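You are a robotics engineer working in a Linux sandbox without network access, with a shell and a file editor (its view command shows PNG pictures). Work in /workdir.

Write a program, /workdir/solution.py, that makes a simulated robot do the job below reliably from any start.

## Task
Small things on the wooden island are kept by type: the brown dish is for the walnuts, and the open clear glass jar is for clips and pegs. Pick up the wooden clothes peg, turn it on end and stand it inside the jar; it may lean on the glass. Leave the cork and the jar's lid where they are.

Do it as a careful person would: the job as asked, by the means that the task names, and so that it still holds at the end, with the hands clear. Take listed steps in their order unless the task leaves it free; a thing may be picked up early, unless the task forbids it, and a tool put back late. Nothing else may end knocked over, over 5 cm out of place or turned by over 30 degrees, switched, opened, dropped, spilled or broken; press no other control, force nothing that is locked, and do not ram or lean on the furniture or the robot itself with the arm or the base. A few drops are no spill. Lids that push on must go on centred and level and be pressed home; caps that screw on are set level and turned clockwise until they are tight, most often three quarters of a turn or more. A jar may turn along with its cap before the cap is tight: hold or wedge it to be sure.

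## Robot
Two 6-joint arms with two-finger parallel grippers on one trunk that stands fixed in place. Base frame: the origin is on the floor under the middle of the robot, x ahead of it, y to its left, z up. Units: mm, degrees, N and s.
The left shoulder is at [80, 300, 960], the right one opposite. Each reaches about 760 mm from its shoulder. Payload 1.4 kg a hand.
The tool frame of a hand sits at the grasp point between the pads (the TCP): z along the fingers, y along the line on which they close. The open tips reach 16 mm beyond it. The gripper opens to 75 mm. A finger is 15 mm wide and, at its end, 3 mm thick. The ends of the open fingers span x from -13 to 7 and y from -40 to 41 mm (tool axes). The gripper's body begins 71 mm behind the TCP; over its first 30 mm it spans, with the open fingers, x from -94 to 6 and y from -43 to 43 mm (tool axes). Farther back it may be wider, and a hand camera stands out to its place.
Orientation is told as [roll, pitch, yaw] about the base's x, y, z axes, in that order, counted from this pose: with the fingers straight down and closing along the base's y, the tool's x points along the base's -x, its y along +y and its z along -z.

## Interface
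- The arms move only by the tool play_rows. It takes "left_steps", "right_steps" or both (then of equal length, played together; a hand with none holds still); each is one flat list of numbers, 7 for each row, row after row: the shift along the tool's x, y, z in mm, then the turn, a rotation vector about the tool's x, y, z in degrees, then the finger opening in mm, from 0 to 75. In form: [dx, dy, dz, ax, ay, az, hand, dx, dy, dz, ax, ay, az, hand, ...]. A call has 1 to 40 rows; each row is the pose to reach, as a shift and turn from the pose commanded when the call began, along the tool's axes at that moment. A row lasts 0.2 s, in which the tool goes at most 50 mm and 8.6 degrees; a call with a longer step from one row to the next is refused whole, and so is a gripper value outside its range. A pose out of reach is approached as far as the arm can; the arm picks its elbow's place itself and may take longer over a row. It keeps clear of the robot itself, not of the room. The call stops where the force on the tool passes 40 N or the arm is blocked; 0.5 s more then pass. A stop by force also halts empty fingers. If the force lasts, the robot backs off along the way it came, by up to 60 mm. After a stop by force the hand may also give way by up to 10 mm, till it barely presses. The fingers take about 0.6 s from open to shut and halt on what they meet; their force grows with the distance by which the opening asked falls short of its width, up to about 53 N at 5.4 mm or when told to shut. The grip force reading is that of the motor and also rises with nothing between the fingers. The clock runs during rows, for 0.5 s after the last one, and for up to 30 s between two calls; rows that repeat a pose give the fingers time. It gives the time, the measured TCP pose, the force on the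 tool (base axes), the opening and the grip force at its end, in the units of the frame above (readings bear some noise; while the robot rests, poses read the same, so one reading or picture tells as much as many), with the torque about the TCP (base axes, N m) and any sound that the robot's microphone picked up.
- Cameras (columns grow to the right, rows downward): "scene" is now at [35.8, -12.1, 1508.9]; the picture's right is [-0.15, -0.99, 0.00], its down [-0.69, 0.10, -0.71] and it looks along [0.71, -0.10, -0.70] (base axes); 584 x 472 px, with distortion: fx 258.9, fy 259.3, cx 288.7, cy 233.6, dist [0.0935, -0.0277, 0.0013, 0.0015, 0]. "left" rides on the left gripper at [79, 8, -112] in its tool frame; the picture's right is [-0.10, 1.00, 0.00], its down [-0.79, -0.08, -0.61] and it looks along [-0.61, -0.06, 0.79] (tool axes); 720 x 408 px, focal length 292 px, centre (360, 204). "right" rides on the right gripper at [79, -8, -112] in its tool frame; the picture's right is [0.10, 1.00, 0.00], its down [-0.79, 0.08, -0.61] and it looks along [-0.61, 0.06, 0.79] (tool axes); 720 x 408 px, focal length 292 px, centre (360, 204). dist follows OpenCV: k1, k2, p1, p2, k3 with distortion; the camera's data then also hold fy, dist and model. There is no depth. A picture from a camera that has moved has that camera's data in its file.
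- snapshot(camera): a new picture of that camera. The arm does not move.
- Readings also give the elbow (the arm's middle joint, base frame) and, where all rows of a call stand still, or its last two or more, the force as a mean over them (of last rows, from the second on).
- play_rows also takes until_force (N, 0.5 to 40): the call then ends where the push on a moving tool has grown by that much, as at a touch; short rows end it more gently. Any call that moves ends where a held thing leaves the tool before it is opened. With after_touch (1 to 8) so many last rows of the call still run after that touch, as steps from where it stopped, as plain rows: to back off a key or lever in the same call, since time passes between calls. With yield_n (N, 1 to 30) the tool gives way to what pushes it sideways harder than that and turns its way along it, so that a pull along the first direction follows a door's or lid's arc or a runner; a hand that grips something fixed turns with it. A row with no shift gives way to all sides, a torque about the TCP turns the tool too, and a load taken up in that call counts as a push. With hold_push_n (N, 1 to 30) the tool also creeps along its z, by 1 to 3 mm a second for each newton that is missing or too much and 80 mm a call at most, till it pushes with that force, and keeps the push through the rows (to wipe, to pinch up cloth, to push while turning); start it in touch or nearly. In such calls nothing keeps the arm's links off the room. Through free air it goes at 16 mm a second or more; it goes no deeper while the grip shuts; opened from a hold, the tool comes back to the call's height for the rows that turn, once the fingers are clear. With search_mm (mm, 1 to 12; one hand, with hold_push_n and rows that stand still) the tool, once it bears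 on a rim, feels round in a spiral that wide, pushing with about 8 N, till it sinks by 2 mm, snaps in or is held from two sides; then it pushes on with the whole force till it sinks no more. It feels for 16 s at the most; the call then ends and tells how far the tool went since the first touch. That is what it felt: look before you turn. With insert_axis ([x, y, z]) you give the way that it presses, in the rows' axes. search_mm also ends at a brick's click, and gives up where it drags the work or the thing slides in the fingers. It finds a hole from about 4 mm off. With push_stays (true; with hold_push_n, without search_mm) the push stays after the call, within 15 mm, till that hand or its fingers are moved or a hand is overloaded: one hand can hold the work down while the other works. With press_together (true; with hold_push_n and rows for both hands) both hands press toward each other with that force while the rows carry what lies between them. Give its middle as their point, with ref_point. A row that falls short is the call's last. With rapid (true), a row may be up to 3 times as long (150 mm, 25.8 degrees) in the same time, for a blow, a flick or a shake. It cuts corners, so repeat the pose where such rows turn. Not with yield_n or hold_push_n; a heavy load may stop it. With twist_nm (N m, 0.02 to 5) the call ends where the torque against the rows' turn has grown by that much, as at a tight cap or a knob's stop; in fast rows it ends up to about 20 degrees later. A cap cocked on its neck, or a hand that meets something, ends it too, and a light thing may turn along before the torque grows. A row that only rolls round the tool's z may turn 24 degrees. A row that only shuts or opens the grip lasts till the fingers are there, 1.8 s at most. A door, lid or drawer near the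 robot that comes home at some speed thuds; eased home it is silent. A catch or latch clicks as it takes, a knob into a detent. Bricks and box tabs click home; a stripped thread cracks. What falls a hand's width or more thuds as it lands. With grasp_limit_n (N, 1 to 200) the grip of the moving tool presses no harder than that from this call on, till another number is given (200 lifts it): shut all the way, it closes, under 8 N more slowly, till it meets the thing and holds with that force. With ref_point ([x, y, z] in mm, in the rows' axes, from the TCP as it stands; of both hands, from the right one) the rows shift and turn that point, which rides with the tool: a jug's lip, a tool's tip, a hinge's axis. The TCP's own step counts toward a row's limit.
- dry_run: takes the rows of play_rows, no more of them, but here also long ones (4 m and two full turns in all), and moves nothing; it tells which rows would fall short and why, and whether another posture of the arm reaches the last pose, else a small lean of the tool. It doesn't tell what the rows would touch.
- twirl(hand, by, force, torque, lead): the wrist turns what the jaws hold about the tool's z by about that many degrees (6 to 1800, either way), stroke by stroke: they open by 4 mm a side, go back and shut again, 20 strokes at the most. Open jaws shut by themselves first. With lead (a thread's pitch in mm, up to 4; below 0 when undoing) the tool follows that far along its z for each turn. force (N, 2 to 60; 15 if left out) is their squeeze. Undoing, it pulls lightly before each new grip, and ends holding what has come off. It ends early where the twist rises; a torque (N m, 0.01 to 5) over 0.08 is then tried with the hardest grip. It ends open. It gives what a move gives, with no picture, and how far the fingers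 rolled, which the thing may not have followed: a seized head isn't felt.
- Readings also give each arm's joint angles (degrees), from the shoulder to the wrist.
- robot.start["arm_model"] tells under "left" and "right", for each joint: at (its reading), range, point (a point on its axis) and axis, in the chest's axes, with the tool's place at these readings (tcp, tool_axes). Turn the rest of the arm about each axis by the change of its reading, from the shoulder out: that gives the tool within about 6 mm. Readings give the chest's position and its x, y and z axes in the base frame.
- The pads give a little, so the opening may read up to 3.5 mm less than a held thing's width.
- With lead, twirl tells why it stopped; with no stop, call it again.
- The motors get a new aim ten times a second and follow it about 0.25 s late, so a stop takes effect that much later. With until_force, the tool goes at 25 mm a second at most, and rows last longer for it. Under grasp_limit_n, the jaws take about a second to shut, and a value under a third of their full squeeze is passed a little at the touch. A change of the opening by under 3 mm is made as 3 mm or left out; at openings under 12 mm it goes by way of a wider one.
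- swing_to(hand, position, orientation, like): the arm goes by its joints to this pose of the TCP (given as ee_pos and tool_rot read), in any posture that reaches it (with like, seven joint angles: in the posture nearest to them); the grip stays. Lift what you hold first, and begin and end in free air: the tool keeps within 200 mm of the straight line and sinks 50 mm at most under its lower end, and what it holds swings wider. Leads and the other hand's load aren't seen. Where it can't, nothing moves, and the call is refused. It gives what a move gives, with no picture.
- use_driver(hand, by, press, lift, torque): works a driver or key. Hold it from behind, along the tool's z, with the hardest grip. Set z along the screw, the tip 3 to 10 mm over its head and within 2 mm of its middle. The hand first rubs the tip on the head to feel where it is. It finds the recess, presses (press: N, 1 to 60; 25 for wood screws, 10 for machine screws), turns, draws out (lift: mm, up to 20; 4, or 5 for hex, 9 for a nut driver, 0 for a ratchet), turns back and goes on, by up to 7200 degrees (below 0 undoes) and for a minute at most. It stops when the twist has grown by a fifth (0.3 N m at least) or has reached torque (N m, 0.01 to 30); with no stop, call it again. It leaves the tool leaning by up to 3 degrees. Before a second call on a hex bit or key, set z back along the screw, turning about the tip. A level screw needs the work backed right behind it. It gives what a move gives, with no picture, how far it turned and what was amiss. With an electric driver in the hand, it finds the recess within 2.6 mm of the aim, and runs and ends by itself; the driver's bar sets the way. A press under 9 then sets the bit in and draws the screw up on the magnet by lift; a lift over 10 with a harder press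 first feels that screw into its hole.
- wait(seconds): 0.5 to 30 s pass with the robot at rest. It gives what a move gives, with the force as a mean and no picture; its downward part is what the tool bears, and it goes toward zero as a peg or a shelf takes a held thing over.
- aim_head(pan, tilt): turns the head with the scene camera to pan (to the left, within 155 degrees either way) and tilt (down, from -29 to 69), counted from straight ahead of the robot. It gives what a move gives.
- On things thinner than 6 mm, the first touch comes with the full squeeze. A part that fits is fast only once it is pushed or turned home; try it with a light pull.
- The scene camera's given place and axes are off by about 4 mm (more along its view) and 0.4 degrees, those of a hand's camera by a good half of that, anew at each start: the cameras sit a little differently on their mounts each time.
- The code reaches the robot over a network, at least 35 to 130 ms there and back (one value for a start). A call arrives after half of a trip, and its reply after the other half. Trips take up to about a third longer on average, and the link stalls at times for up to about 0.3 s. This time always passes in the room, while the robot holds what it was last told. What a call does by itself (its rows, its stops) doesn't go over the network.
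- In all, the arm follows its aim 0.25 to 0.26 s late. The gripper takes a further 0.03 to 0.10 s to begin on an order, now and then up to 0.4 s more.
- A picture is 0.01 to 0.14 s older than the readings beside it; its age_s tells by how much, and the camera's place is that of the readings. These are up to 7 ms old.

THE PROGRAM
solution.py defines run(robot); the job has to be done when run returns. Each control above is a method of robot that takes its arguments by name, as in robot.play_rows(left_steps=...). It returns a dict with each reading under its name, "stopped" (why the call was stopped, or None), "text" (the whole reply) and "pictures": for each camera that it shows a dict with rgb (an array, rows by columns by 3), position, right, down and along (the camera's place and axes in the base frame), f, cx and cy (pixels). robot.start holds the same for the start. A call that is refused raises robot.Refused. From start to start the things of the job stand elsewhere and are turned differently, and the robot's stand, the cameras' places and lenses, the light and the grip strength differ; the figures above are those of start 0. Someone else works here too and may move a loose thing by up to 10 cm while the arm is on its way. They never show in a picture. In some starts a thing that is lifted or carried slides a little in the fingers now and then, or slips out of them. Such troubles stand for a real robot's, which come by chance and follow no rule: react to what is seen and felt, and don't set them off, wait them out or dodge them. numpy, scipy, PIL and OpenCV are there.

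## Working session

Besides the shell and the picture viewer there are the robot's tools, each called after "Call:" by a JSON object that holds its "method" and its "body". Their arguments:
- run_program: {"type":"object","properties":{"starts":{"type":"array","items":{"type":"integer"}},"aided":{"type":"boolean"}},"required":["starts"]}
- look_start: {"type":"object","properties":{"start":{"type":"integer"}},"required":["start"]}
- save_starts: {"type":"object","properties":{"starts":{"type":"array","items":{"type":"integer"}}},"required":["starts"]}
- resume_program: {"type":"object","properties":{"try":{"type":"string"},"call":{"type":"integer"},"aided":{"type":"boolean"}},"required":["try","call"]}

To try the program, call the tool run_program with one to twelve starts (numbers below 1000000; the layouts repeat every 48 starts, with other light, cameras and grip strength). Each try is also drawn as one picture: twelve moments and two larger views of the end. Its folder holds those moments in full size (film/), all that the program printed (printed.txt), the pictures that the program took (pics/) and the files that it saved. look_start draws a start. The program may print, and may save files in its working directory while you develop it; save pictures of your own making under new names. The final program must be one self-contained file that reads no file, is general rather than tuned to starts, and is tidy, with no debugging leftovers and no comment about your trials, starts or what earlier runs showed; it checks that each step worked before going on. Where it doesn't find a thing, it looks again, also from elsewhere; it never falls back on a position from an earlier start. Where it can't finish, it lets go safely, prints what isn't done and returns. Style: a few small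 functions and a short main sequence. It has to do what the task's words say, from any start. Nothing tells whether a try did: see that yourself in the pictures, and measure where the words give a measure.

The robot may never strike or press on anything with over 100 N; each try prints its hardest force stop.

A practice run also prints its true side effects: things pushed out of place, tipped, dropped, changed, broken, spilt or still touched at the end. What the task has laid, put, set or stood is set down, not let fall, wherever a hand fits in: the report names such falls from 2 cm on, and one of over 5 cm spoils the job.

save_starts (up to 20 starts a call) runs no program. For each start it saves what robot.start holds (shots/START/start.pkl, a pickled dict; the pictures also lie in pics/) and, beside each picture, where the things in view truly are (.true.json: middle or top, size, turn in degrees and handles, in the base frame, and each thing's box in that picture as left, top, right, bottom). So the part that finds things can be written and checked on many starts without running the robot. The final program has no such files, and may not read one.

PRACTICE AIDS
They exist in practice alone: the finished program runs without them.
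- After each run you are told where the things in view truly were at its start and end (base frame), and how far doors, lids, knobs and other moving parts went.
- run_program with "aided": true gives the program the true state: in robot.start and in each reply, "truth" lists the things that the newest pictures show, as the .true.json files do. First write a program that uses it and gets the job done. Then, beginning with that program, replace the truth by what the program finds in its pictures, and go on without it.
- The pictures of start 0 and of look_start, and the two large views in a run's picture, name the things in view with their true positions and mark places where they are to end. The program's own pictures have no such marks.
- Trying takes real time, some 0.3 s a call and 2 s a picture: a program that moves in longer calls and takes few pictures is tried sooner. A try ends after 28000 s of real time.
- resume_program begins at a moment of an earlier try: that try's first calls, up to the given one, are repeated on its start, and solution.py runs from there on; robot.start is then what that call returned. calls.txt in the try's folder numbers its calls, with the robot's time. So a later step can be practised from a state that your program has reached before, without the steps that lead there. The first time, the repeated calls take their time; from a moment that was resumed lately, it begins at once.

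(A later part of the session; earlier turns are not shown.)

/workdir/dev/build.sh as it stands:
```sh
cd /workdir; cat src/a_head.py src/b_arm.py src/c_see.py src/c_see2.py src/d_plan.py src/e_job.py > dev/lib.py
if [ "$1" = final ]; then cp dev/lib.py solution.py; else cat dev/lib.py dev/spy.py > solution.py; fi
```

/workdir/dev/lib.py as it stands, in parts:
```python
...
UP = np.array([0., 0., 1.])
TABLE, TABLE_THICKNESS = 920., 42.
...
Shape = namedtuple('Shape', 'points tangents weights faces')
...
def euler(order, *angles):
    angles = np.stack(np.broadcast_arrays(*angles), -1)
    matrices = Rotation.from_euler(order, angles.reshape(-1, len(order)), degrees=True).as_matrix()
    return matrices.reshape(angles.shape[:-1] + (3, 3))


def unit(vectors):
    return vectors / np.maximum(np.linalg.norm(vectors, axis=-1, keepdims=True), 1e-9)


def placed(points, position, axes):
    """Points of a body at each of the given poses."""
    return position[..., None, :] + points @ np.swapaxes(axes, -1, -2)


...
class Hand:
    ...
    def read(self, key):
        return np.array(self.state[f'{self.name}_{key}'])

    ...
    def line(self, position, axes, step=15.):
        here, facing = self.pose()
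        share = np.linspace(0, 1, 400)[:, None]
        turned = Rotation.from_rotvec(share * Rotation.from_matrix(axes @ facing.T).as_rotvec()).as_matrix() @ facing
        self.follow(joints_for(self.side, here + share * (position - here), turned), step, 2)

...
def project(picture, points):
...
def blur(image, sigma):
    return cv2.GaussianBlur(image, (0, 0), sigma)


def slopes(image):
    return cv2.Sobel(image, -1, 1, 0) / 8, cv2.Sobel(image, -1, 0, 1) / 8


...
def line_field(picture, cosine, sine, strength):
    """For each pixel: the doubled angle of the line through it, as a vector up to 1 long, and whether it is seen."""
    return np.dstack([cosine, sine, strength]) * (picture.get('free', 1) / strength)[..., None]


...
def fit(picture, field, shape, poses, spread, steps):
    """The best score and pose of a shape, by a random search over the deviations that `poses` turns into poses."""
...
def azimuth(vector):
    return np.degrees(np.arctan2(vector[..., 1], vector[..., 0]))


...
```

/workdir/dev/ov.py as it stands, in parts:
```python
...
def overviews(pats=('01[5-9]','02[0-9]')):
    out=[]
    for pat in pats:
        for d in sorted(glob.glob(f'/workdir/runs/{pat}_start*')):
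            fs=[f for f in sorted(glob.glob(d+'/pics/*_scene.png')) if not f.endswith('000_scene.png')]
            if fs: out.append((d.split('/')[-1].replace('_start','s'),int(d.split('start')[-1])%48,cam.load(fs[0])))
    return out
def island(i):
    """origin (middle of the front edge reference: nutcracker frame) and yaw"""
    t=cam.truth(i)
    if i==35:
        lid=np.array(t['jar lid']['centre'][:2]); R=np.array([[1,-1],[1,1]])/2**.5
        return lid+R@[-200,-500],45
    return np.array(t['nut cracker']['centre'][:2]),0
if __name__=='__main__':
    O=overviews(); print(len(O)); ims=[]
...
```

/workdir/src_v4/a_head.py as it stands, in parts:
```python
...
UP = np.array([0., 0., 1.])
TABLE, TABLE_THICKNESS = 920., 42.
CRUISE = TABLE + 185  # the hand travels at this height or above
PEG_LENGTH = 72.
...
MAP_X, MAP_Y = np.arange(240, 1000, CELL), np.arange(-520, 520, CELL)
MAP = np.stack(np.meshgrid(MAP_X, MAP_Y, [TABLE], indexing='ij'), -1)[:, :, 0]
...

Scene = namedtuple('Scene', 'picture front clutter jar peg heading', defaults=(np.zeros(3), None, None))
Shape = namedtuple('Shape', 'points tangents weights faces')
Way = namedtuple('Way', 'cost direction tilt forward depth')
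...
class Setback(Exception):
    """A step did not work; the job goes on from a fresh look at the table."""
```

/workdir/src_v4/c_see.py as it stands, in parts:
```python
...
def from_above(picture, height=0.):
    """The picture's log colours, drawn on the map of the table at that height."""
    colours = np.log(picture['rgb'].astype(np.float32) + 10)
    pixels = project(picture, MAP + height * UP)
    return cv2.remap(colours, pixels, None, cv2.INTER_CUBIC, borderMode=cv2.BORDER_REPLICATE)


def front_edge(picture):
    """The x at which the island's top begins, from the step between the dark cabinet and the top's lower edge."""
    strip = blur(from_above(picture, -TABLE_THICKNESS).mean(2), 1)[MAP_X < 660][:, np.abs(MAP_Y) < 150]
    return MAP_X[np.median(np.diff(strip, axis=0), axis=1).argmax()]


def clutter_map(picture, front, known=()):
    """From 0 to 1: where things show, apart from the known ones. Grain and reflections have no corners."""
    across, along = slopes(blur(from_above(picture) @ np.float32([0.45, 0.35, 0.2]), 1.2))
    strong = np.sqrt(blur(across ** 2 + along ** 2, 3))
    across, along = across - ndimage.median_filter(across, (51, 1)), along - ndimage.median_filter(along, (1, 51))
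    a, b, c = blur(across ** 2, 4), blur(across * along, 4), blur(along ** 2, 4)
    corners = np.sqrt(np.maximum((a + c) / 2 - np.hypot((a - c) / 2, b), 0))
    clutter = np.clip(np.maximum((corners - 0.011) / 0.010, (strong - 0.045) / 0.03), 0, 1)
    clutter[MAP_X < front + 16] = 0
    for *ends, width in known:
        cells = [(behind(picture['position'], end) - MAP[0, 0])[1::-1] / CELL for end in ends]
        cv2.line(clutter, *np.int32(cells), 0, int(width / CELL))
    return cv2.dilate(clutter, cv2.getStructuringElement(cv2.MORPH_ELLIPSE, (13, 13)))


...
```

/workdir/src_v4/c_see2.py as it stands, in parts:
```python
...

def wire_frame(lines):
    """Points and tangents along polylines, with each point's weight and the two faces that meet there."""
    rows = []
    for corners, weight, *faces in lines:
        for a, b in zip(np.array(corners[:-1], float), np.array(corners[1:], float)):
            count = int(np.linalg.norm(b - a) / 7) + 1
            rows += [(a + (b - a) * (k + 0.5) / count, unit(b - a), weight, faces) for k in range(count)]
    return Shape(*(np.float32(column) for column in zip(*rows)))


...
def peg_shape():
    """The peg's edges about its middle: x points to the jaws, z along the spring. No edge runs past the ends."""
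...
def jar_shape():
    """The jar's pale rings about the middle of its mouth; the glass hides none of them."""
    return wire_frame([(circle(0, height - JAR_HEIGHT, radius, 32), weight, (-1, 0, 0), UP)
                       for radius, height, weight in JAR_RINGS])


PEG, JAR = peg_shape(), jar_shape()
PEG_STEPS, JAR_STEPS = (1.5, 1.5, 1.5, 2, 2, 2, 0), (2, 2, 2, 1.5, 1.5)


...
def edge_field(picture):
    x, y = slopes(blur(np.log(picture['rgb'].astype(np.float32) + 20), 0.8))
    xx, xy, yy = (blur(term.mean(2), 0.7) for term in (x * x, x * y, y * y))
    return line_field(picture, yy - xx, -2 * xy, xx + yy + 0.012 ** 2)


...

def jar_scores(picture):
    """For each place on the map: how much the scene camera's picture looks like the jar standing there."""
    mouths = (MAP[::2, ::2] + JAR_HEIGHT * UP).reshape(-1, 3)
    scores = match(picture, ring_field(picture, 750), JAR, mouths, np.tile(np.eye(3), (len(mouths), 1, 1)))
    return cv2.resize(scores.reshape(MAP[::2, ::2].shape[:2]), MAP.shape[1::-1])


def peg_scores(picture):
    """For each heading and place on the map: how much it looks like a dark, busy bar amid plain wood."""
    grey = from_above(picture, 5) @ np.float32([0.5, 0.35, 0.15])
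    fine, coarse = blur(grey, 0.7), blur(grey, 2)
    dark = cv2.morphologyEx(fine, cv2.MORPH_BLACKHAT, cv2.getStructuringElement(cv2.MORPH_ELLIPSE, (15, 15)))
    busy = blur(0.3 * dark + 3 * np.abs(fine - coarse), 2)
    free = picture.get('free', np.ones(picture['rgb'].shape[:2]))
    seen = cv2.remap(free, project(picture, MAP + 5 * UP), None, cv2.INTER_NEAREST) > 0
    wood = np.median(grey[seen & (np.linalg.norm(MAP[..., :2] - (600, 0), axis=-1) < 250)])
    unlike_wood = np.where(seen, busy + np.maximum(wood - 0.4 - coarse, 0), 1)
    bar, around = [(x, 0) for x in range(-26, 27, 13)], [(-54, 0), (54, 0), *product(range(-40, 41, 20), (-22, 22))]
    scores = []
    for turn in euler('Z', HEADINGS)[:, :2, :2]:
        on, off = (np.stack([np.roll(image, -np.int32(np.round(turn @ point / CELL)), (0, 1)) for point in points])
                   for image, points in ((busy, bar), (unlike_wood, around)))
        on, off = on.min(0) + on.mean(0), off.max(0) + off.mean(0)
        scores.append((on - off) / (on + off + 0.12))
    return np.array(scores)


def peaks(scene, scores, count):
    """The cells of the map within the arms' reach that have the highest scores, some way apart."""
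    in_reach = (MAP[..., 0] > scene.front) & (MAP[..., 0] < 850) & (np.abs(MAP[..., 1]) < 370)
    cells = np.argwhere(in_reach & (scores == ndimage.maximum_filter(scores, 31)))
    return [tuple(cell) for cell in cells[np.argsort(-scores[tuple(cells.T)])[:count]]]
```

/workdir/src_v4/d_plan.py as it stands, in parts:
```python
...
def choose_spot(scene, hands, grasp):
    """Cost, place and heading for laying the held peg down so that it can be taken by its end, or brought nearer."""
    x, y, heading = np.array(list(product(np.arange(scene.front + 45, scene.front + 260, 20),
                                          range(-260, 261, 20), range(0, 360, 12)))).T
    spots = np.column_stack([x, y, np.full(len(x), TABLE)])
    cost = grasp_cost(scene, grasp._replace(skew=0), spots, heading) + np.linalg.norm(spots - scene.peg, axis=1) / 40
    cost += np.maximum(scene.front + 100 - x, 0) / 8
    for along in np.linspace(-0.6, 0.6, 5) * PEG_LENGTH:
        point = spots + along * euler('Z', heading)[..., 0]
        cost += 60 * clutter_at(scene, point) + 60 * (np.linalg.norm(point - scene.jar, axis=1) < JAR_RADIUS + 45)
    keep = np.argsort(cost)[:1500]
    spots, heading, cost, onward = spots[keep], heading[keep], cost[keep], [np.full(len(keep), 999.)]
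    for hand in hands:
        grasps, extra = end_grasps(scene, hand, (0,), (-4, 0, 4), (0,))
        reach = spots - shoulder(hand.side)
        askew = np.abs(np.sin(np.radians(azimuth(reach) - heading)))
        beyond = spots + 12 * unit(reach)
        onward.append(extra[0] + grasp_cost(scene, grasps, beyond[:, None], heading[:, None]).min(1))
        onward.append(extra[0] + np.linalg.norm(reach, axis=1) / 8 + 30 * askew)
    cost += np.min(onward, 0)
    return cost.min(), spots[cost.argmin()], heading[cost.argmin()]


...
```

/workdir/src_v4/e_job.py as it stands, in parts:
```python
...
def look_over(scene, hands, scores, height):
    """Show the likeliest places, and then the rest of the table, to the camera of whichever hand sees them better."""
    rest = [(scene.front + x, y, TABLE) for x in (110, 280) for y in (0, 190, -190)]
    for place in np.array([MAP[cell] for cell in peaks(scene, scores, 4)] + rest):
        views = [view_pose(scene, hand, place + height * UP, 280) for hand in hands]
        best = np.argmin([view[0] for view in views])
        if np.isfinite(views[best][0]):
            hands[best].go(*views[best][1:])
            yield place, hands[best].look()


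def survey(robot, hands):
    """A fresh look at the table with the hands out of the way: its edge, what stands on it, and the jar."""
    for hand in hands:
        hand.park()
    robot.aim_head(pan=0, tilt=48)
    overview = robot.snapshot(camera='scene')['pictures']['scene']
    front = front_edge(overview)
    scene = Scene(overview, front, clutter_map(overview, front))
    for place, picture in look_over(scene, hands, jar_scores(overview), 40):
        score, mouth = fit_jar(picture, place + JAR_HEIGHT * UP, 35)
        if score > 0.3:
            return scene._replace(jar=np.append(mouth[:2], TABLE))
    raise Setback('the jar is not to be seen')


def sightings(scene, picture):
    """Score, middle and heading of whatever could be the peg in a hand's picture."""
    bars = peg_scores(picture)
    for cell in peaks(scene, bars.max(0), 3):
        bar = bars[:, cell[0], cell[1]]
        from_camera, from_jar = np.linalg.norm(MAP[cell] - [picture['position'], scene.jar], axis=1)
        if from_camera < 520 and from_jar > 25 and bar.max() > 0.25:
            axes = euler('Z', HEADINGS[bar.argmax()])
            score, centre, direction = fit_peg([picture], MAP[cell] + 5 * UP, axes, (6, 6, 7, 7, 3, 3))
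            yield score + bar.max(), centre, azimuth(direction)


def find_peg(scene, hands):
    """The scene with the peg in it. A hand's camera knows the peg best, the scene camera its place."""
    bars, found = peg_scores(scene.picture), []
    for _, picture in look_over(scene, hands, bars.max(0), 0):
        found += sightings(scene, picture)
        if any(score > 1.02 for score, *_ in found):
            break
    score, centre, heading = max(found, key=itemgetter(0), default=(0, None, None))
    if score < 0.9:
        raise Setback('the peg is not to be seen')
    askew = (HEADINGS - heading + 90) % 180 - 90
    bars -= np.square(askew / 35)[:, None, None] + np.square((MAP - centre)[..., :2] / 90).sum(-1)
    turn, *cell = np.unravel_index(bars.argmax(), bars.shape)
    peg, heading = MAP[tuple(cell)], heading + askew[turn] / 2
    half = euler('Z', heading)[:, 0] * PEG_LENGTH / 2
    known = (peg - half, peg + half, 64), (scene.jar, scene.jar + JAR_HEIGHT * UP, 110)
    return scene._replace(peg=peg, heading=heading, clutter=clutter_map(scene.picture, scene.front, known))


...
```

View /workdir/view/a.png

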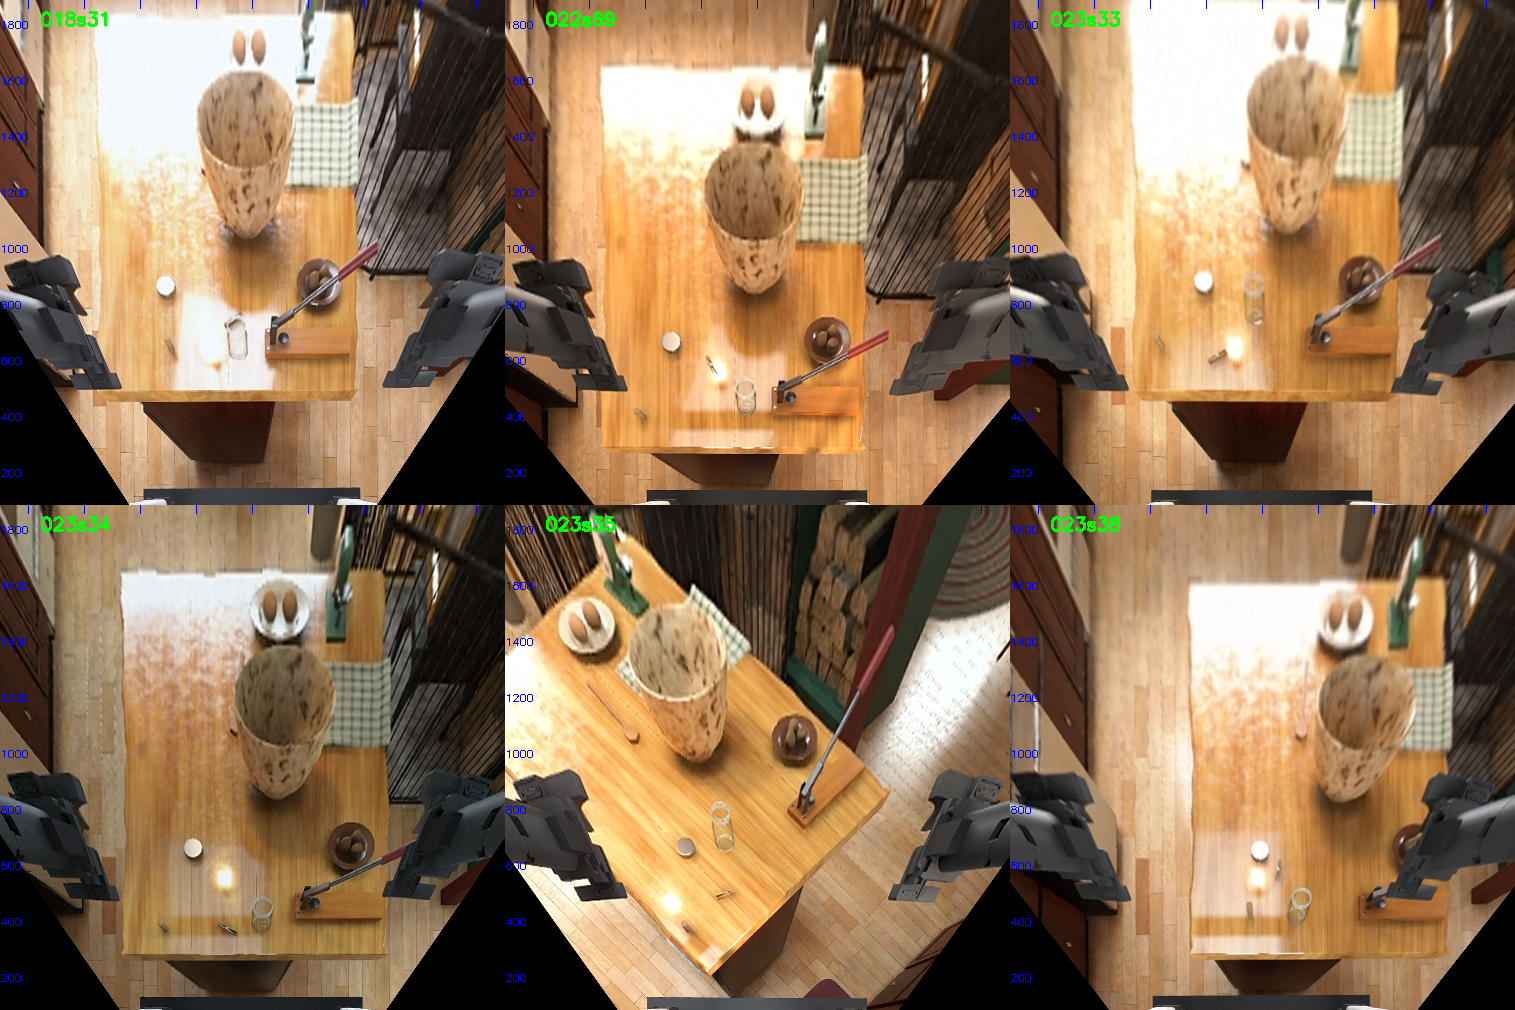

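```bash
cd /workdir/dev; cat > isl.py <<'EOF'
from ov import *
from lib import *
import time,sys
from multiprocessing import Pool
ISLAND=np.array([675.,468.,0.])
def find_island(picture,ISLAND=ISLAND,S=0.3):
    sides = euler('Z', np.repeat([0, 90, 180, 270], 16))
    rim = ISLAND * (sides[..., 0] + np.tile(np.linspace(-0.95, 0.95, 16), 4)[:, None] * sides[..., 1])
    colours = blur(np.log(picture['rgb'].astype(np.float32) + 10), 1)
    best = np.array([1000., 0., 0.])
    for span, count, gap in (((500, 650, 90), 41, 45), ((60, 60, 6), 17, 20), ((16, 16, 1.5), 17, 8)):
        guesses = best + np.array(list(product(np.linspace(-1, 1, count), repeat=3))) * span
        scores=[]
        for g in np.array_split(guesses,count):
            axes = euler('Z', g[:, 2])
            points, out = placed(rim, g * [1, 1, 0] + TABLE * UP, axes), sides[..., 0] @ np.swapaxes(axes, 1, 2)
            points[..., 2] -= TABLE_THICKNESS * (((picture['position'] - points) * out).sum(-1) > 0)
            inner, outer = (cv2.remap(colours, project(picture, points + d * out), None, cv2.INTER_LINEAR,borderMode=cv2.BORDER_REPLICATE) for d in (-gap, gap))
            scores.append(np.tanh(np.linalg.norm(inner - outer, axis=-1) / S).mean(1))
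        scores=np.concatenate(scores); best = guesses[scores.argmax()]
    return best,scores.max()
def rot(p,a):
    R=euler('Z',a); return dict(p,**{k:R@p[k] for k in('position','right','down','along')})
def job(a):
    name,i,p,ang=a; t0=time.time()
    b,s=find_island(rot(p,ang)); o,y=island(i)
    c=euler('Z',-ang)@[b[0],b[1],0]; loc=(c-[*o,0])@euler('Z',y)
    return name,ang,loc[0],loc[1],(b[2]-ang-y+90)%180-90,s,time.time()-t0
if __name__=='__main__':
    cv2.setNumThreads(1); O=overviews(); rng=np.random.default_rng(0)
    with Pool(2) as P: R=P.map(job,[(*o,a) for o in O for a in (0,rng.uniform(-20,20))])
    E=np.array([r[2:] for r in R]); m=np.median(E,0); print(m.round(2))
    bad=(np.abs(E-m)[:,:3]>[14,14,1.5]).any(1); print(bad.sum(),len(R),E[~bad].std(0).round(2))
    for r,b in zip(R,bad):
        if b or r[0]=='023s35': print(r[0],np.round(r[1:],2))
EOF
timeout 560 python isl.py
```

```text
[516.96 281.46   0.     0.77   0.84]
67 144 [6.74 5.73 0.47 0.05 0.04]
015s1 [ 0.00e+00  5.41e+02  2.80e+02 -1.90e-01  7.40e-01  8.40e-01]
015s1 [ 5.4800e+00  5.3956e+02  2.7997e+02 -2.3000e-01  7.3000e-01  8.3000e-01]
015s3 [0.000e+00 5.400e+02 2.895e+02 1.900e-01 7.900e-01 8.200e-01]
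015s3 [-9.2100e+00  5.4005e+02  2.8961e+02  2.1000e-01  7.9000e-01  8.4000e-01]
016s0 [0.000e+00 5.405e+02 2.875e+02 3.800e-01 7.900e-01 8.200e-01]
016s0 [-18.36 539.93 287.24   0.55   0.79   0.82]
016s11 [ 0.000e+00  5.570e+02  2.655e+02 -3.800e-01  6.600e-01  8.200e-01]
016s11 [ 1.2530e+01  5.5584e+02  2.6487e+02 -3.4000e-01  6.6000e-01  8.2000e-01]
016s13 [ 0.000e+00  5.490e+02  2.755e+02 -3.800e-01  8.100e-01  7.700e-01]
016s13 [ 4.2700e+00  5.5032e+02  2.7443e+02 -5.2000e-01  8.2000e-01  8.2000e-01]
016s2 [ 0.00e+00  5.32e+02  2.79e+02 -3.80e-01  7.70e-01  7.60e-01]
016s4 [0.000e+00 5.405e+02 2.830e+02 3.800e-01 7.400e-01 7.800e-01]
016s4 [1.7400e+00 5.4045e+02 2.8303e+02 3.2000e-01 7.4000e-01 7.8000e-01]
016s5 [  0.   502.5  276.5    0.94   0.73   0.81]
016s7 [  0.   504.   569.     1.12   0.57   0.78]
016s7 [-1.9890e+01  6.6751e+02  5.6388e+02  5.0800e+00  5.2000e-01  7.9000e-01]
016s8 [  0.   502.5  277.     0.     0.84   0.83]
016s8 [ 1.4300e+01  5.0203e+02  2.7786e+02 -5.0000e-02  8.4000e-01  8.5000e-01]
016s9 [  0.   507.5  265.5    0.75   0.81   0.82]
016s9 [-18.66 507.99 265.2    0.66   0.81   0.81]
017s17 [  0.   537.5  277.5    0.     0.75   0.77]
017s17 [1.6600e+00 5.3781e+02 2.7709e+02 3.0000e-02 7.5000e-01 7.8000e-01]
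017s18 [  0.   531.   273.5   -0.56   0.81   0.82]
017s19 [  0.   533.5  284.5    0.     0.77   0.81]
017s19 [-3.0900e+00  5.3159e+02  2.8418e+02  2.8000e-01  7.7000e-01  8.3000e-01]
017s21 [0.000e+00 5.405e+02 3.015e+02 1.900e-01 7.300e-01 8.800e-01]
017s21 [-1.5030e+01  5.3969e+02  3.0222e+02  2.2000e-01  7.3000e-01  8.9000e-01]
017s25 [  0.   539.   270.5    0.     0.79   0.88]
017s25 [-4.6500e+00  5.3769e+02  2.6966e+02  1.5000e-01  7.9000e-01  8.6000e-01]
018s26 [  0.   383.5  223.5  -58.5    0.53   0.85]
018s26 [ 19.89 382.11 227.72 -58.89   0.53   0.86]
018s28 [ 0.000e+00  5.450e+02  2.885e+02 -1.900e-01  7.200e-01  8.400e-01]
018s28 [ 7.4200e+00  5.4495e+02  2.8859e+02 -1.1000e-01  7.2000e-01  8.4000e-01]
018s30 [0.00e+00 5.48e+02 2.89e+02 1.90e-01 7.50e-01 8.70e-01]
018s30 [7.5400e+00 5.4840e+02 2.8813e+02 1.5000e-01 7.5000e-01 8.6000e-01]
018s31 [  0.   285.5  120.5  -53.44   0.6    0.86]
019s55 [  0.   546.   281.5   -0.75   0.78   0.85]
019s55 [-14.6  546.88 281.41  -0.78   0.78   0.86]
019s64 [0.000e+00 5.430e+02 2.945e+02 1.900e-01 7.000e-01 8.500e-01]
019s64 [-5.7000e-01  5.4210e+02  2.9491e+02  1.9000e-01  7.0000e-01  8.6000e-01]
019s76 [2.8600e+00 5.3518e+02 2.7880e+02 1.4000e-01 7.9000e-01 8.5000e-01]
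019s78 [0.000e+00 4.955e+02 2.775e+02 1.900e-01 7.300e-01 8.400e-01]
019s78 [-7.1300e+00  4.9634e+02  2.7758e+02  1.9000e-01  7.3000e-01  8.4000e-01]
020s51 [  0.   538.   282.     0.56   0.88   0.83]
020s51 [-6.4800e+00  5.3716e+02  2.8235e+02  4.8000e-01  8.8000e-01  8.6000e-01]
020s56 [0.000e+00 5.440e+02 2.875e+02 1.900e-01 8.000e-01 8.800e-01]
020s56 [-1.0910e+01  5.4459e+02  2.8652e+02  2.3000e-01  8.0000e-01  8.6000e-01]
020s57 [  0.   539.5  270.    -0.75   0.76   0.84]
020s57 [  4.93 540.31 269.78  -0.61   0.76   0.86]
022s60 [-17.66 522.32 530.09   2.66   0.66   0.89]
022s65 [  0.   548.   280.    -0.56   0.77   0.87]
022s65 [ -6.56 548.62 279.69  -0.57   0.77   0.83]
022s66 [  0.   546.5  283.     0.56   0.75   0.85]
022s66 [-1.3990e+01  5.4684e+02  2.8348e+02  4.9000e-01  7.5000e-01  8.4000e-01]
022s68 [  0.   542.   302.5    0.     0.81   0.84]
022s68 [-1.9900e+00  5.4224e+02  3.0271e+02 -8.0000e-02  8.1000e-01  8.3000e-01]
022s77 [-1.2060e+01  5.5442e+02  5.7627e+02 -6.8800e+00  5.4000e-01  8.2000e-01]
023s32 [-1.6370e+01  5.0280e+02  2.8767e+02  6.0000e-02  6.5000e-01  8.0000e-01]
023s33 [  0.   558.   289.     0.56   0.6    0.84]
023s33 [3.2100e+00 5.5831e+02 2.8919e+02 5.4000e-01 6.1000e-01 8.3000e-01]
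023s35 [  0.   498.4  299.18   0.75   0.76   0.82]
023s35 [  6.88 495.91 299.46   0.62   0.76   0.76]
023s39 [ 0.00e+00  5.15e+02  2.61e+02 -3.80e-01  6.70e-01  8.00e-01]
023s39 [-1.5780e+01  5.1343e+02  2.5647e+02  2.2000e-01  6.7000e-01  8.1000e-01]
023s40 [ 5.1600e+00  5.4369e+02  2.8238e+02 -1.0000e-01  7.7000e-01  8.0000e-01]
023s41 [  0.   540.5  282.5    0.     0.76   0.78]
023s41 [ 1.7090e+01  5.4060e+02  2.8275e+02 -2.0000e-02  7.6000e-01  7.9000e-01]
```

```bash
cd /workdir/dev; cat > isl2.py <<'EOF'
from ov import *
from lib import *
import time,sys
from multiprocessing import Pool
def frame(lines,sp):
    rows = []
    for corners, weight, *faces in lines:
        for a, b in zip(np.array(corners[:-1], float), np.array(corners[1:], float)):
            count = int(np.linalg.norm(b - a) / sp) + 1
            rows += [(a + (b - a) * (k + 0.5) / count, unit(b - a), weight, faces) for k in range(count)]
    return Shape(*(np.float32(column) for column in zip(*rows)))
W=468
def ef(picture,sigma,floor):
    x, y = slopes(blur(np.log(picture['rgb'].astype(np.float32) + 20), sigma))
    xx, xy, yy = (blur(term.mean(2), 0.7) for term in (x * x, x * y, y * y))
    return line_field(picture, yy - xx, -2 * xy, xx + yy + floor ** 2)
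def find_island(picture,sigma,floor,L,wf):
    S=frame([([(L,y,0),(0,y,0)],1,UP,UP) for y in(-W,W)]+[([(0,-W,-42),(0,W,-42)],wf,UP,UP)],30)
    def poses(g): return [550,0,TABLE]+g*[1,1,0], euler('Z',g[:,2])
    return fit(picture,ef(picture,sigma,floor),S,poses,(150,150,40),(15,15,2))
def rot(p,a):
    R=euler('Z',a); return dict(p,**{k:R@p[k] for k in('position','right','down','along')})
def job(a):
    name,i,p,ang,par=a; t0=time.time()
    s,c,ax=find_island(rot(p,ang),*par); o,y=island(i)
    c=euler('Z',-ang)@c; loc=(c-[*o,0])@euler('Z',y)
    return name,ang,loc[0],loc[1],(azimuth(ax[:,0])-ang-y+180)%360-180,s,time.time()-t0
if __name__=='__main__':
    cv2.setNumThreads(1); O=overviews(); np.set_printoptions(suppress=True,precision=2)
    for par in eval(sys.argv[1]):
        rng=np.random.default_rng(0)
        with Pool(2) as P: R=P.map(job,[(*o,0 if k%2 else rng.uniform(-20,20),par) for k,o in enumerate(O)]+[(*o,a,par) for o in O if o[1]==35 for a in (-30,-10,0,10,25)])
        E=np.array([r[2:] for r in R]); m=np.median(E,0)
        bad=(np.abs(E-m)[:,:3]>[14,20,2]).any(1); print(par,m,bad.sum(),len(R),E[~bad].std(0),E[~bad,3].min(),flush=True)
        for r in [r for r,b in zip(R,bad) if b][:5]+R[-3:-2]: print('   ',r[0],np.array(r[1:]))
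EOF
timeout 570 python isl2.py "[(0.8,0.012,900,2),(1.5,0.02,900,2),(2,0.02,1200,2),(1.5,0.04,1200,2)]"
```

```text
(0.8, 0.012, 900, 2) [-160.89  286.22   -0.11    0.62    0.75] 5 77 [5.32 7.77 0.31 0.04 0.03] 0.5034993067993134
    016s10 [   0.   -138.57  281.84    0.11    0.61    0.77]
    017s21 [   0.   -136.65  296.52   -0.24    0.63    0.73]
    018s29 [   0.   -135.33  300.32    0.05    0.54    0.73]
    019s59 [   1.66 -120.81  278.15    0.13    0.55    0.72]
    022s71 [   0.   -136.32  291.39   -0.46    0.63    0.79]
    023s35 [   0.   -171.04  303.35   -0.5     0.56    0.8 ]
(1.5, 0.02, 900, 2) [-160.05  286.04   -0.1     0.57    0.77] 9 77 [5.33 7.73 0.37 0.04 0.02] 0.4838918808126325
    016s10 [   0.   -137.76  280.72   -0.05    0.58    0.77]
    016s4 [  12.53 -135.94  282.5     0.19    0.56    0.77]
    017s18 [  17.4  -138.99  284.24   -0.64    0.6     0.76]
    017s21 [   0.   -136.63  295.64   -0.12    0.58    0.77]
    018s29 [   0.   -135.25  298.34   -0.05    0.5     0.74]
    023s35 [   0.   -171.24  304.36   -0.67    0.56    0.76]
(2, 0.02, 1200, 2) [-159.08  286.9    -0.2     0.51    0.95] 10 77 [5.42 7.97 0.43 0.04 0.04] 0.43372516256031357
    016s10 [   0.   -137.95  280.05   -0.26    0.52    0.85]
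    016s4 [  12.53 -135.62  283.16    0.15    0.51    0.91]
    016s8 [   4.27 -139.27  287.08   -0.02    0.53    0.87]
    017s18 [  17.4  -139.41  284.47   -0.69    0.55    0.92]
    017s21 [   0.   -137.    295.15   -0.08    0.5     0.89]
    023s35 [   0.   -171.48  304.74   -0.96    0.54    0.99]
(1.5, 0.04, 1200, 2) [-161.32  284.84   -0.1     0.44    0.97] 6 77 [5.47 8.35 0.3  0.03 0.04] 0.3621734158602613
    016s10 [   0.   -138.19  278.91   -0.04    0.44    0.87]
    016s4 [  12.53 -135.85  281.43    0.18    0.41    1.08]
    017s18 [  17.4  -139.32  282.68   -0.62    0.47    0.95]
    017s21 [   0.   -136.71  295.64   -0.09    0.41    0.98]
    019s59 [   1.66 -120.66  279.22    0.12    0.39    0.98]
    023s35 [   0.   -172.08  304.63   -0.69    0.46    0.95]
```

```bash
cd /workdir; grep -n "front" src/*.py; python - <<'EOF'
def sub(path, old, new):
    s=open(path).read(); assert s.count(old)==1,(path,old,s.count(old)); open(path,'w').write(s.replace(old,new))
sub('src/a_head.py','TABLE, TABLE_THICKNESS = 920., 42.\n',"TABLE, TABLE_THICKNESS, TABLE_WIDTH = 920., 42., 936.  # the island's top\n")
sub('src/a_head.py',"'picture front clutter jar peg heading'","'picture island clutter jar peg heading'")
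sub('src/a_head.py',"Shape = namedtuple(","Island = namedtuple('Island', 'front axes')  # middle of the top's short edge; x runs along the grain\nShape = namedtuple(")
s=open('src/c_see.py').read()
a=s.index('def front_edge'); b=s.index('    a, b, c = blur(across ** 2, 4)')
s=s[:a]+'''def inland(island, points):
    """How far inside the edges of the island's top the points lie."""
    local = (points - island.front) @ island.axes
    return np.minimum(local[..., 0], TABLE_WIDTH / 2 - np.abs(local[..., 1]))


def without_streaks(image, direction):
    """A map less whatever runs on in that direction."""
    ends = np.int32(np.round([25 - 25 * direction[::-1], 25 + 25 * direction[::-1]]))
    return image - ndimage.median_filter(image, footprint=cv2.line(np.zeros((51, 51), np.uint8), *ends, 1))


def clutter_map(picture, island, known=()):
    """From 0 to 1: where things show, apart from the known ones. Grain and reflections have no corners."""
    slope = np.dstack(slopes(blur(from_above(picture) @ np.float32([0.45, 0.35, 0.2]), 1.2))[::-1])
    strong = np.sqrt(blur(np.square(slope).sum(2), 3))
    grain, cross = np.float32(island.axes[:2, :2].T)
    across, along = without_streaks(slope @ cross, grain), without_streaks(slope @ grain, cross)
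'''+s[b:]
s=s.replace('clutter[MAP_X < front + 16] = 0','clutter[inland(island, MAP) < 16] = 0')
open('src/c_see.py','w').write(s)
sub('src/c_see2.py','def wire_frame(lines):','def wire_frame(lines, spacing=7):')
sub('src/c_see2.py','np.linalg.norm(b - a) / 7)','np.linalg.norm(b - a) / spacing)')
sub('src/c_see2.py','''PEG, JAR = peg_shape(), jar_shape()
PEG_STEPS, JAR_STEPS = (1.5, 1.5, 1.5, 2, 2, 2, 0), (2, 2, 2, 1.5, 1.5)
''','''def island_shape():
    """The edges at the near end of the island's top, about the middle of its short side."""
    ends = np.array([(0, -TABLE_WIDTH / 2, 0), (0, TABLE_WIDTH / 2, 0)])
    lines = [(ends, 1), (ends - TABLE_THICKNESS * UP, 2), *(([end, end + (900, 0, 0)], 1) for end in ends)]
    return wire_frame([(*line, UP, UP) for line in lines], spacing=30)


PEG, JAR, ISLAND = peg_shape(), jar_shape(), island_shape()
PEG_STEPS, JAR_STEPS, ISLAND_STEPS = (1.5, 1.5, 1.5, 2, 2, 2, 0), (2, 2, 2, 1.5, 1.5), (15, 15, 2)
''')
sub('src/c_see2.py','''def jar_scores(picture):''','''def fit_island(picture):
    """The island's place and turn in the scene camera's picture."""
    def poses(guess):
        return (550, 0, TABLE) + guess * (1, 1, 0), euler('Z', guess[:, 2])

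    score, front, axes = fit(picture, edge_field(picture), ISLAND, poses, (150, 150, 45), ISLAND_STEPS)
    if score < 0.3:
        raise Setback('the island is not to be seen')
    return Island(front, axes)


def jar_scores(picture):''')
sub('src/c_see2.py','def peg_scores(picture):','def peg_scores(picture, island):')
sub('src/c_see2.py','''    wood = np.median(grey[seen & (np.linalg.norm(MAP[..., :2] - (600, 0), axis=-1) < 250)])
''','''    wood = np.median(grey[seen & (inland(island, MAP) > 0) & (np.linalg.norm(MAP[..., :2] - (600, 0), axis=-1) < 300)])
''')
sub('src/c_see2.py','(MAP[..., 0] > scene.front) & (MAP[..., 0] < 850) & (np.abs(MAP[..., 1]) < 370)','(inland(scene.island, MAP) > 0) & (MAP[..., 0] < 850) & (np.abs(MAP[..., 1]) < 420)')
sub('src/d_plan.py','''    x, y, heading = np.array(list(product(np.arange(scene.front + 45, scene.front + 260, 20),
                                          range(-260, 261, 20), range(0, 360, 12)))).T
    spots = np.column_stack([x, y, np.full(len(x), TABLE)])
''','''    x, y, heading = np.array(list(product(range(330, 660, 20), range(-260, 301, 20), range(0, 360, 12)))).T
    spots = np.column_stack([x, y, np.full(len(x), TABLE)])
    safe = inland(scene.island, spots) > 45
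    spots, heading = spots[safe], heading[safe]
''')
sub('src/d_plan.py','np.maximum(scene.front + 100 - x, 0) / 8','np.maximum(100 - inland(scene.island, spots), 0) / 8')
sub('src/e_job.py','''    rest = [(scene.front + x, y, TABLE) for x in (110, 280) for y in (0, 190, -190)]
    for place in np.array([MAP[cell] for cell in peaks(scene, scores, 4)] + rest):
''','''    grid = np.array(list(product((400, 570, 740), (0, 190, -190), [TABLE])))
    for place in [MAP[cell] for cell in peaks(scene, scores, 4)] + list(grid[inland(scene.island, grid) > 0]):
''')
sub('src/e_job.py','''    front = front_edge(overview)
    scene = Scene(overview, front, clutter_map(overview, front))
''','''    island = fit_island(overview)
    scene = Scene(overview, island, clutter_map(overview, island))
''')
sub('src/e_job.py','the way: its edge, what','the way: its edges, what')
sub('src/e_job.py','bars = peg_scores(picture)','bars = peg_scores(picture, scene.island)')
sub('src/e_job.py','peg_scores(scene.picture)','peg_scores(scene.picture, scene.island)')
sub('src/e_job.py','clutter_map(scene.picture, scene.front, known)','clutter_map(scene.picture, scene.island, known)')
EOF
sh dev/build.sh; cp dev/final_v1.py dev/old.py; cd dev; cat > isl3.py <<'EOF'
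from ov import *
from lib import *
import lib,time,sys
from multiprocessing import Pool
C=np.array([550.,0,0])
def rot(p,a):
    R=euler('Z',a); q=dict(p,**{k:R@p[k] for k in('right','down','along')}); q['position']=C+R@(p['position']-C); return q
def job(a):
    name,i,p,ang=a; t0=time.time()
    c,ax=fit_island(rot(p,ang)); o,y=island(i)
    c=C+euler('Z',-ang)@(c-C); loc=(c-[*o,0])@euler('Z',y)
    return name,ang,loc[0],loc[1],(azimuth(ax[:,0])-ang-y+180)%360-180,time.time()-t0
if __name__=='__main__':
    cv2.setNumThreads(1); O=overviews(); np.set_printoptions(suppress=True,precision=2); rng=np.random.default_rng(0)
    for amp in (0,50,95):
        with Pool(2) as P: R=P.map(job,[(*o,rng.uniform(-amp,amp)) for k,o in enumerate(O)])
        E=np.array([r[2:] for r in R]); m=np.median(E,0)
        bad=(np.abs(E-m)[:,:3]>[14,22,2]).any(1); print(amp,m,bad.sum(),len(R),E[~bad].std(0),flush=True)
        for r in [r for r,b in zip(R,bad) if b or r[0]=='023s35']: print('   ',r[0],np.array(r[1:]))
EOF
timeout 500 python isl3.py
```

```text
src/a_head.py:42:Scene = namedtuple('Scene', 'picture front clutter jar peg heading', defaults=(np.zeros(3), None, None))
src/c_see.py:33:def front_edge(picture):
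src/c_see.py:39:def clutter_map(picture, front, known=()):
src/c_see.py:47:    clutter[MAP_X < front + 16] = 0
src/c_see2.py:164:    in_reach = (MAP[..., 0] > scene.front) & (MAP[..., 0] < 850) & (np.abs(MAP[..., 1]) < 370)
src/d_plan.py:130:    x, y, heading = np.array(list(product(np.arange(scene.front + 45, scene.front + 260, 20),
src/d_plan.py:134:    cost += np.maximum(scene.front + 100 - x, 0) / 8
src/e_job.py:7:    rest = [(scene.front + x, y, TABLE) for x in (110, 280) for y in (0, 190, -190)]
src/e_job.py:22:    front = front_edge(overview)
src/e_job.py:23:    scene = Scene(overview, front, clutter_map(overview, front))
src/e_job.py:59:    return scene._replace(peg=peg, heading=heading, clutter=clutter_map(scene.picture, scene.front, known))
0 [-159.79  284.95   -0.01    0.97] 0 72 [4.68 7.35 0.25 0.03]
    023s35 [   0.   -171.06  302.43   -0.44    0.96]
50 [-159.86  285.05   -0.01    0.98] 1 72 [4.55 7.41 0.26 0.02]
    019s78 [ -48.4  -170.6   289.39 -179.94    0.99]
    023s35 [  12.65 -171.43  301.94   -0.5     0.99]
95 [-160.06  285.61   -0.06    0.97] 15 72 [4.59 7.03 0.25 0.03]
    016s10 [  61.31 -160.23  293.11  179.95    0.98]
    016s8 [  84.32 -165.01  294.15 -179.68    0.97]
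    017s14 [  69.31 -160.89  322.18 -179.92    1.  ]
    017s15 [ -83.7  -165.44  272.49  179.7     0.99]
    017s19 [  90.53 -160.93  241.29 -179.65    0.96]
    018s29 [ -60.28 -167.92  298.45  179.59    1.02]
    018s31 [  59.34 -157.49  317.98 -179.86    1.02]
    019s58 [  87.1  -158.55  291.74 -179.81    1.01]
    019s59 [  80.89 -156.93  277.59 -179.46    1.  ]
    019s73 [ -68.16 -165.73  285.89 -179.86    0.96]
    019s78 [ -63.26 -170.79  289.21 -179.96    0.97]
    022s53 [ -93.78 -161.8   295.82 -179.85    1.  ]
    023s32 [  87.86 -168.15  232.88  179.84    0.94]
    023s33 [ -81.27 -157.35  275.3   179.73    0.98]
    023s35 [  46.38 -171.21  302.26   -0.42    0.98]
    023s38 [ -83.05 -161.32  285.99 -179.79    1.  ]
```

```bash
cd /workdir; python - <<'EOF'
def sub(path, old, new):
    s=open(path).read(); assert s.count(old)==1,(path,old,s.count(old)); open(path,'w').write(s.replace(old,new))
sub('src/c_see2.py','''    """The island's place and turn in the scene camera's picture."""
    def poses(guess):
        return (550, 0, TABLE) + guess * (1, 1, 0), euler('Z', guess[:, 2])

    score, front, axes = fit(picture, edge_field(picture), ISLAND, poses, (150, 150, 45), ISLAND_STEPS)
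''','''    """The island's place and turn by the scene camera; its top lies under the middle of the arms' reach."""
    def poses(guess):
        axes = euler('Z', guess[:, 2])
        return MIDDLE + (guess[:, :1] - 260) * axes[..., 0] + guess[:, 1:2] * axes[..., 1], axes

    score, front, axes = fit(picture, edge_field(picture), ISLAND, poses, (85, 150, 45), ISLAND_STEPS)
''')
sub('src/a_head.py',"CRUISE = TABLE","MIDDLE = np.array([620., 0., TABLE])  # of what the two arms reach of it\nCRUISE = TABLE")
sub('src/c_see2.py','(np.linalg.norm(MAP[..., :2] - (600, 0), axis=-1) < 300)','(np.linalg.norm(MAP - MIDDLE, axis=-1) < 280)')
EOF
sh dev/build.sh; cd dev; sed -i 's/C=np.array(\[550.,0,0\])/C=np.array([620.,0,0])/' isl3.py; timeout 400 python isl3.py
cat > cl2.py <<'EOF'
from ov import *
from lib import *
import old
ims=[]
for name,i,p in overviews():
    if name in('023s35','023s34','023s33','023s32'):
        isl=fit_island(p); base=np.uint8(np.clip(np.exp(from_above(p))-10,0,255))[...,::-1]
        for c in (old.clutter_map(p,old.front_edge(p)),clutter_map(p,isl)):
            im=base.copy(); im[...,0]=np.maximum(im[...,0],255*c); im[...,1:]=im[...,1:]*(1-0.6*c[...,None])
            im[np.abs(inland(isl,MAP))<1.5]=(0,255,0); im=im[::-1,::-1].copy()[80:,60:-60].copy(); cv2.putText(im,name,(5,18),0,0.6,(0,255,0),2); ims.append(im)
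cv2.imwrite('/workdir/view/a.png',np.vstack([np.hstack(ims[0::2]),np.hstack(ims[1::2])]))
EOF
python cl2.py
```

```text
0 [-159.82  284.98   -0.      0.93] 0 72 [4.7  7.39 0.25 0.05]
    023s35 [   0.   -171.29  302.47   -0.43    1.  ]
50 [-159.78  285.15   -0.01    0.94] 0 72 [4.68 7.38 0.25 0.03]
    023s35 [  12.65 -171.19  302.35   -0.41    0.99]
95 [-159.84  285.03   -0.01    0.94] 0 72 [4.69 7.35 0.26 0.02]
    023s35 [  46.38 -171.45  302.02   -0.42    0.98]
```

View /workdir/view/a.png

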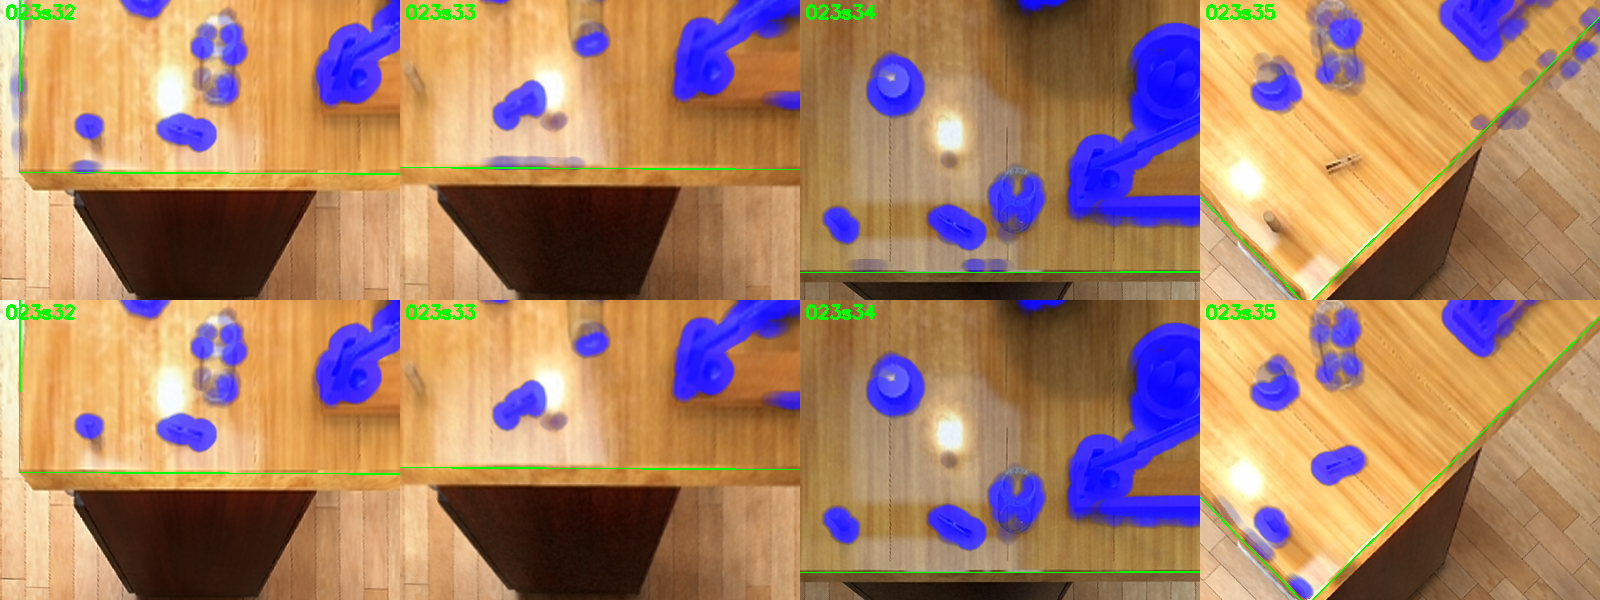

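```bash
cd /workdir && ls && ls src dev && awk 'length>120{print FILENAME": "FNR}' src/*.py; wc -l src/*.py solution.py; cat dev/build.sh
```

```text
dev
pics
runs
shots
solution.py
src
src_v1
src_v2
src_v3
src_v4
start0
view
dev:
aid.py
avg.py
build.sh
cam.py
cl2.py
clut.py
crop.py
data.py
det.py
det2.py
drop.py
edge.py
edge2.py
exp_fric.py
exp_small.py
final_v1.py
held.py
held2.py
injar.py
injar2.py
injar3.py
injar4.py
isl.py
isl2.py
isl3.py
jardev.py
jarfit.py
jarwide.py
kin.py
lib.py
lib0.py
lie.pkl
lie.py
mont.py
offplan.py
old.py
ov.py
pegshape.py
plan.py
rect.py
refit.pkl
refit.py
show.py
spy.py
sum.sh
summ.py
t_avg.py
t_bar.py
t_bar2.py
t_bar3.py
t_held.py
t_in.py
t_in2.py
t_jar.py
t_opt.py
t_opt2.py
t_opt3.py
t_opt4.py
t_peg.py
t_wide.py
tips.py
v1.py
var.py

src:
a_head.py
b_arm.py
c_see.py
c_see2.py
d_plan.py
e_job.py
   52 src/a_head.py
  160 src/b_arm.py
   63 src/c_see.py
  185 src/c_see2.py
  165 src/d_plan.py
  222 src/e_job.py
  891 solution.py
 1738 total
cd /workdir; cat src/a_head.py src/b_arm.py src/c_see.py src/c_see2.py src/d_plan.py src/e_job.py > dev/lib.py
if [ "$1" = final ]; then cp dev/lib.py solution.py; else cat dev/lib.py dev/spy.py > solution.py; fi
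```

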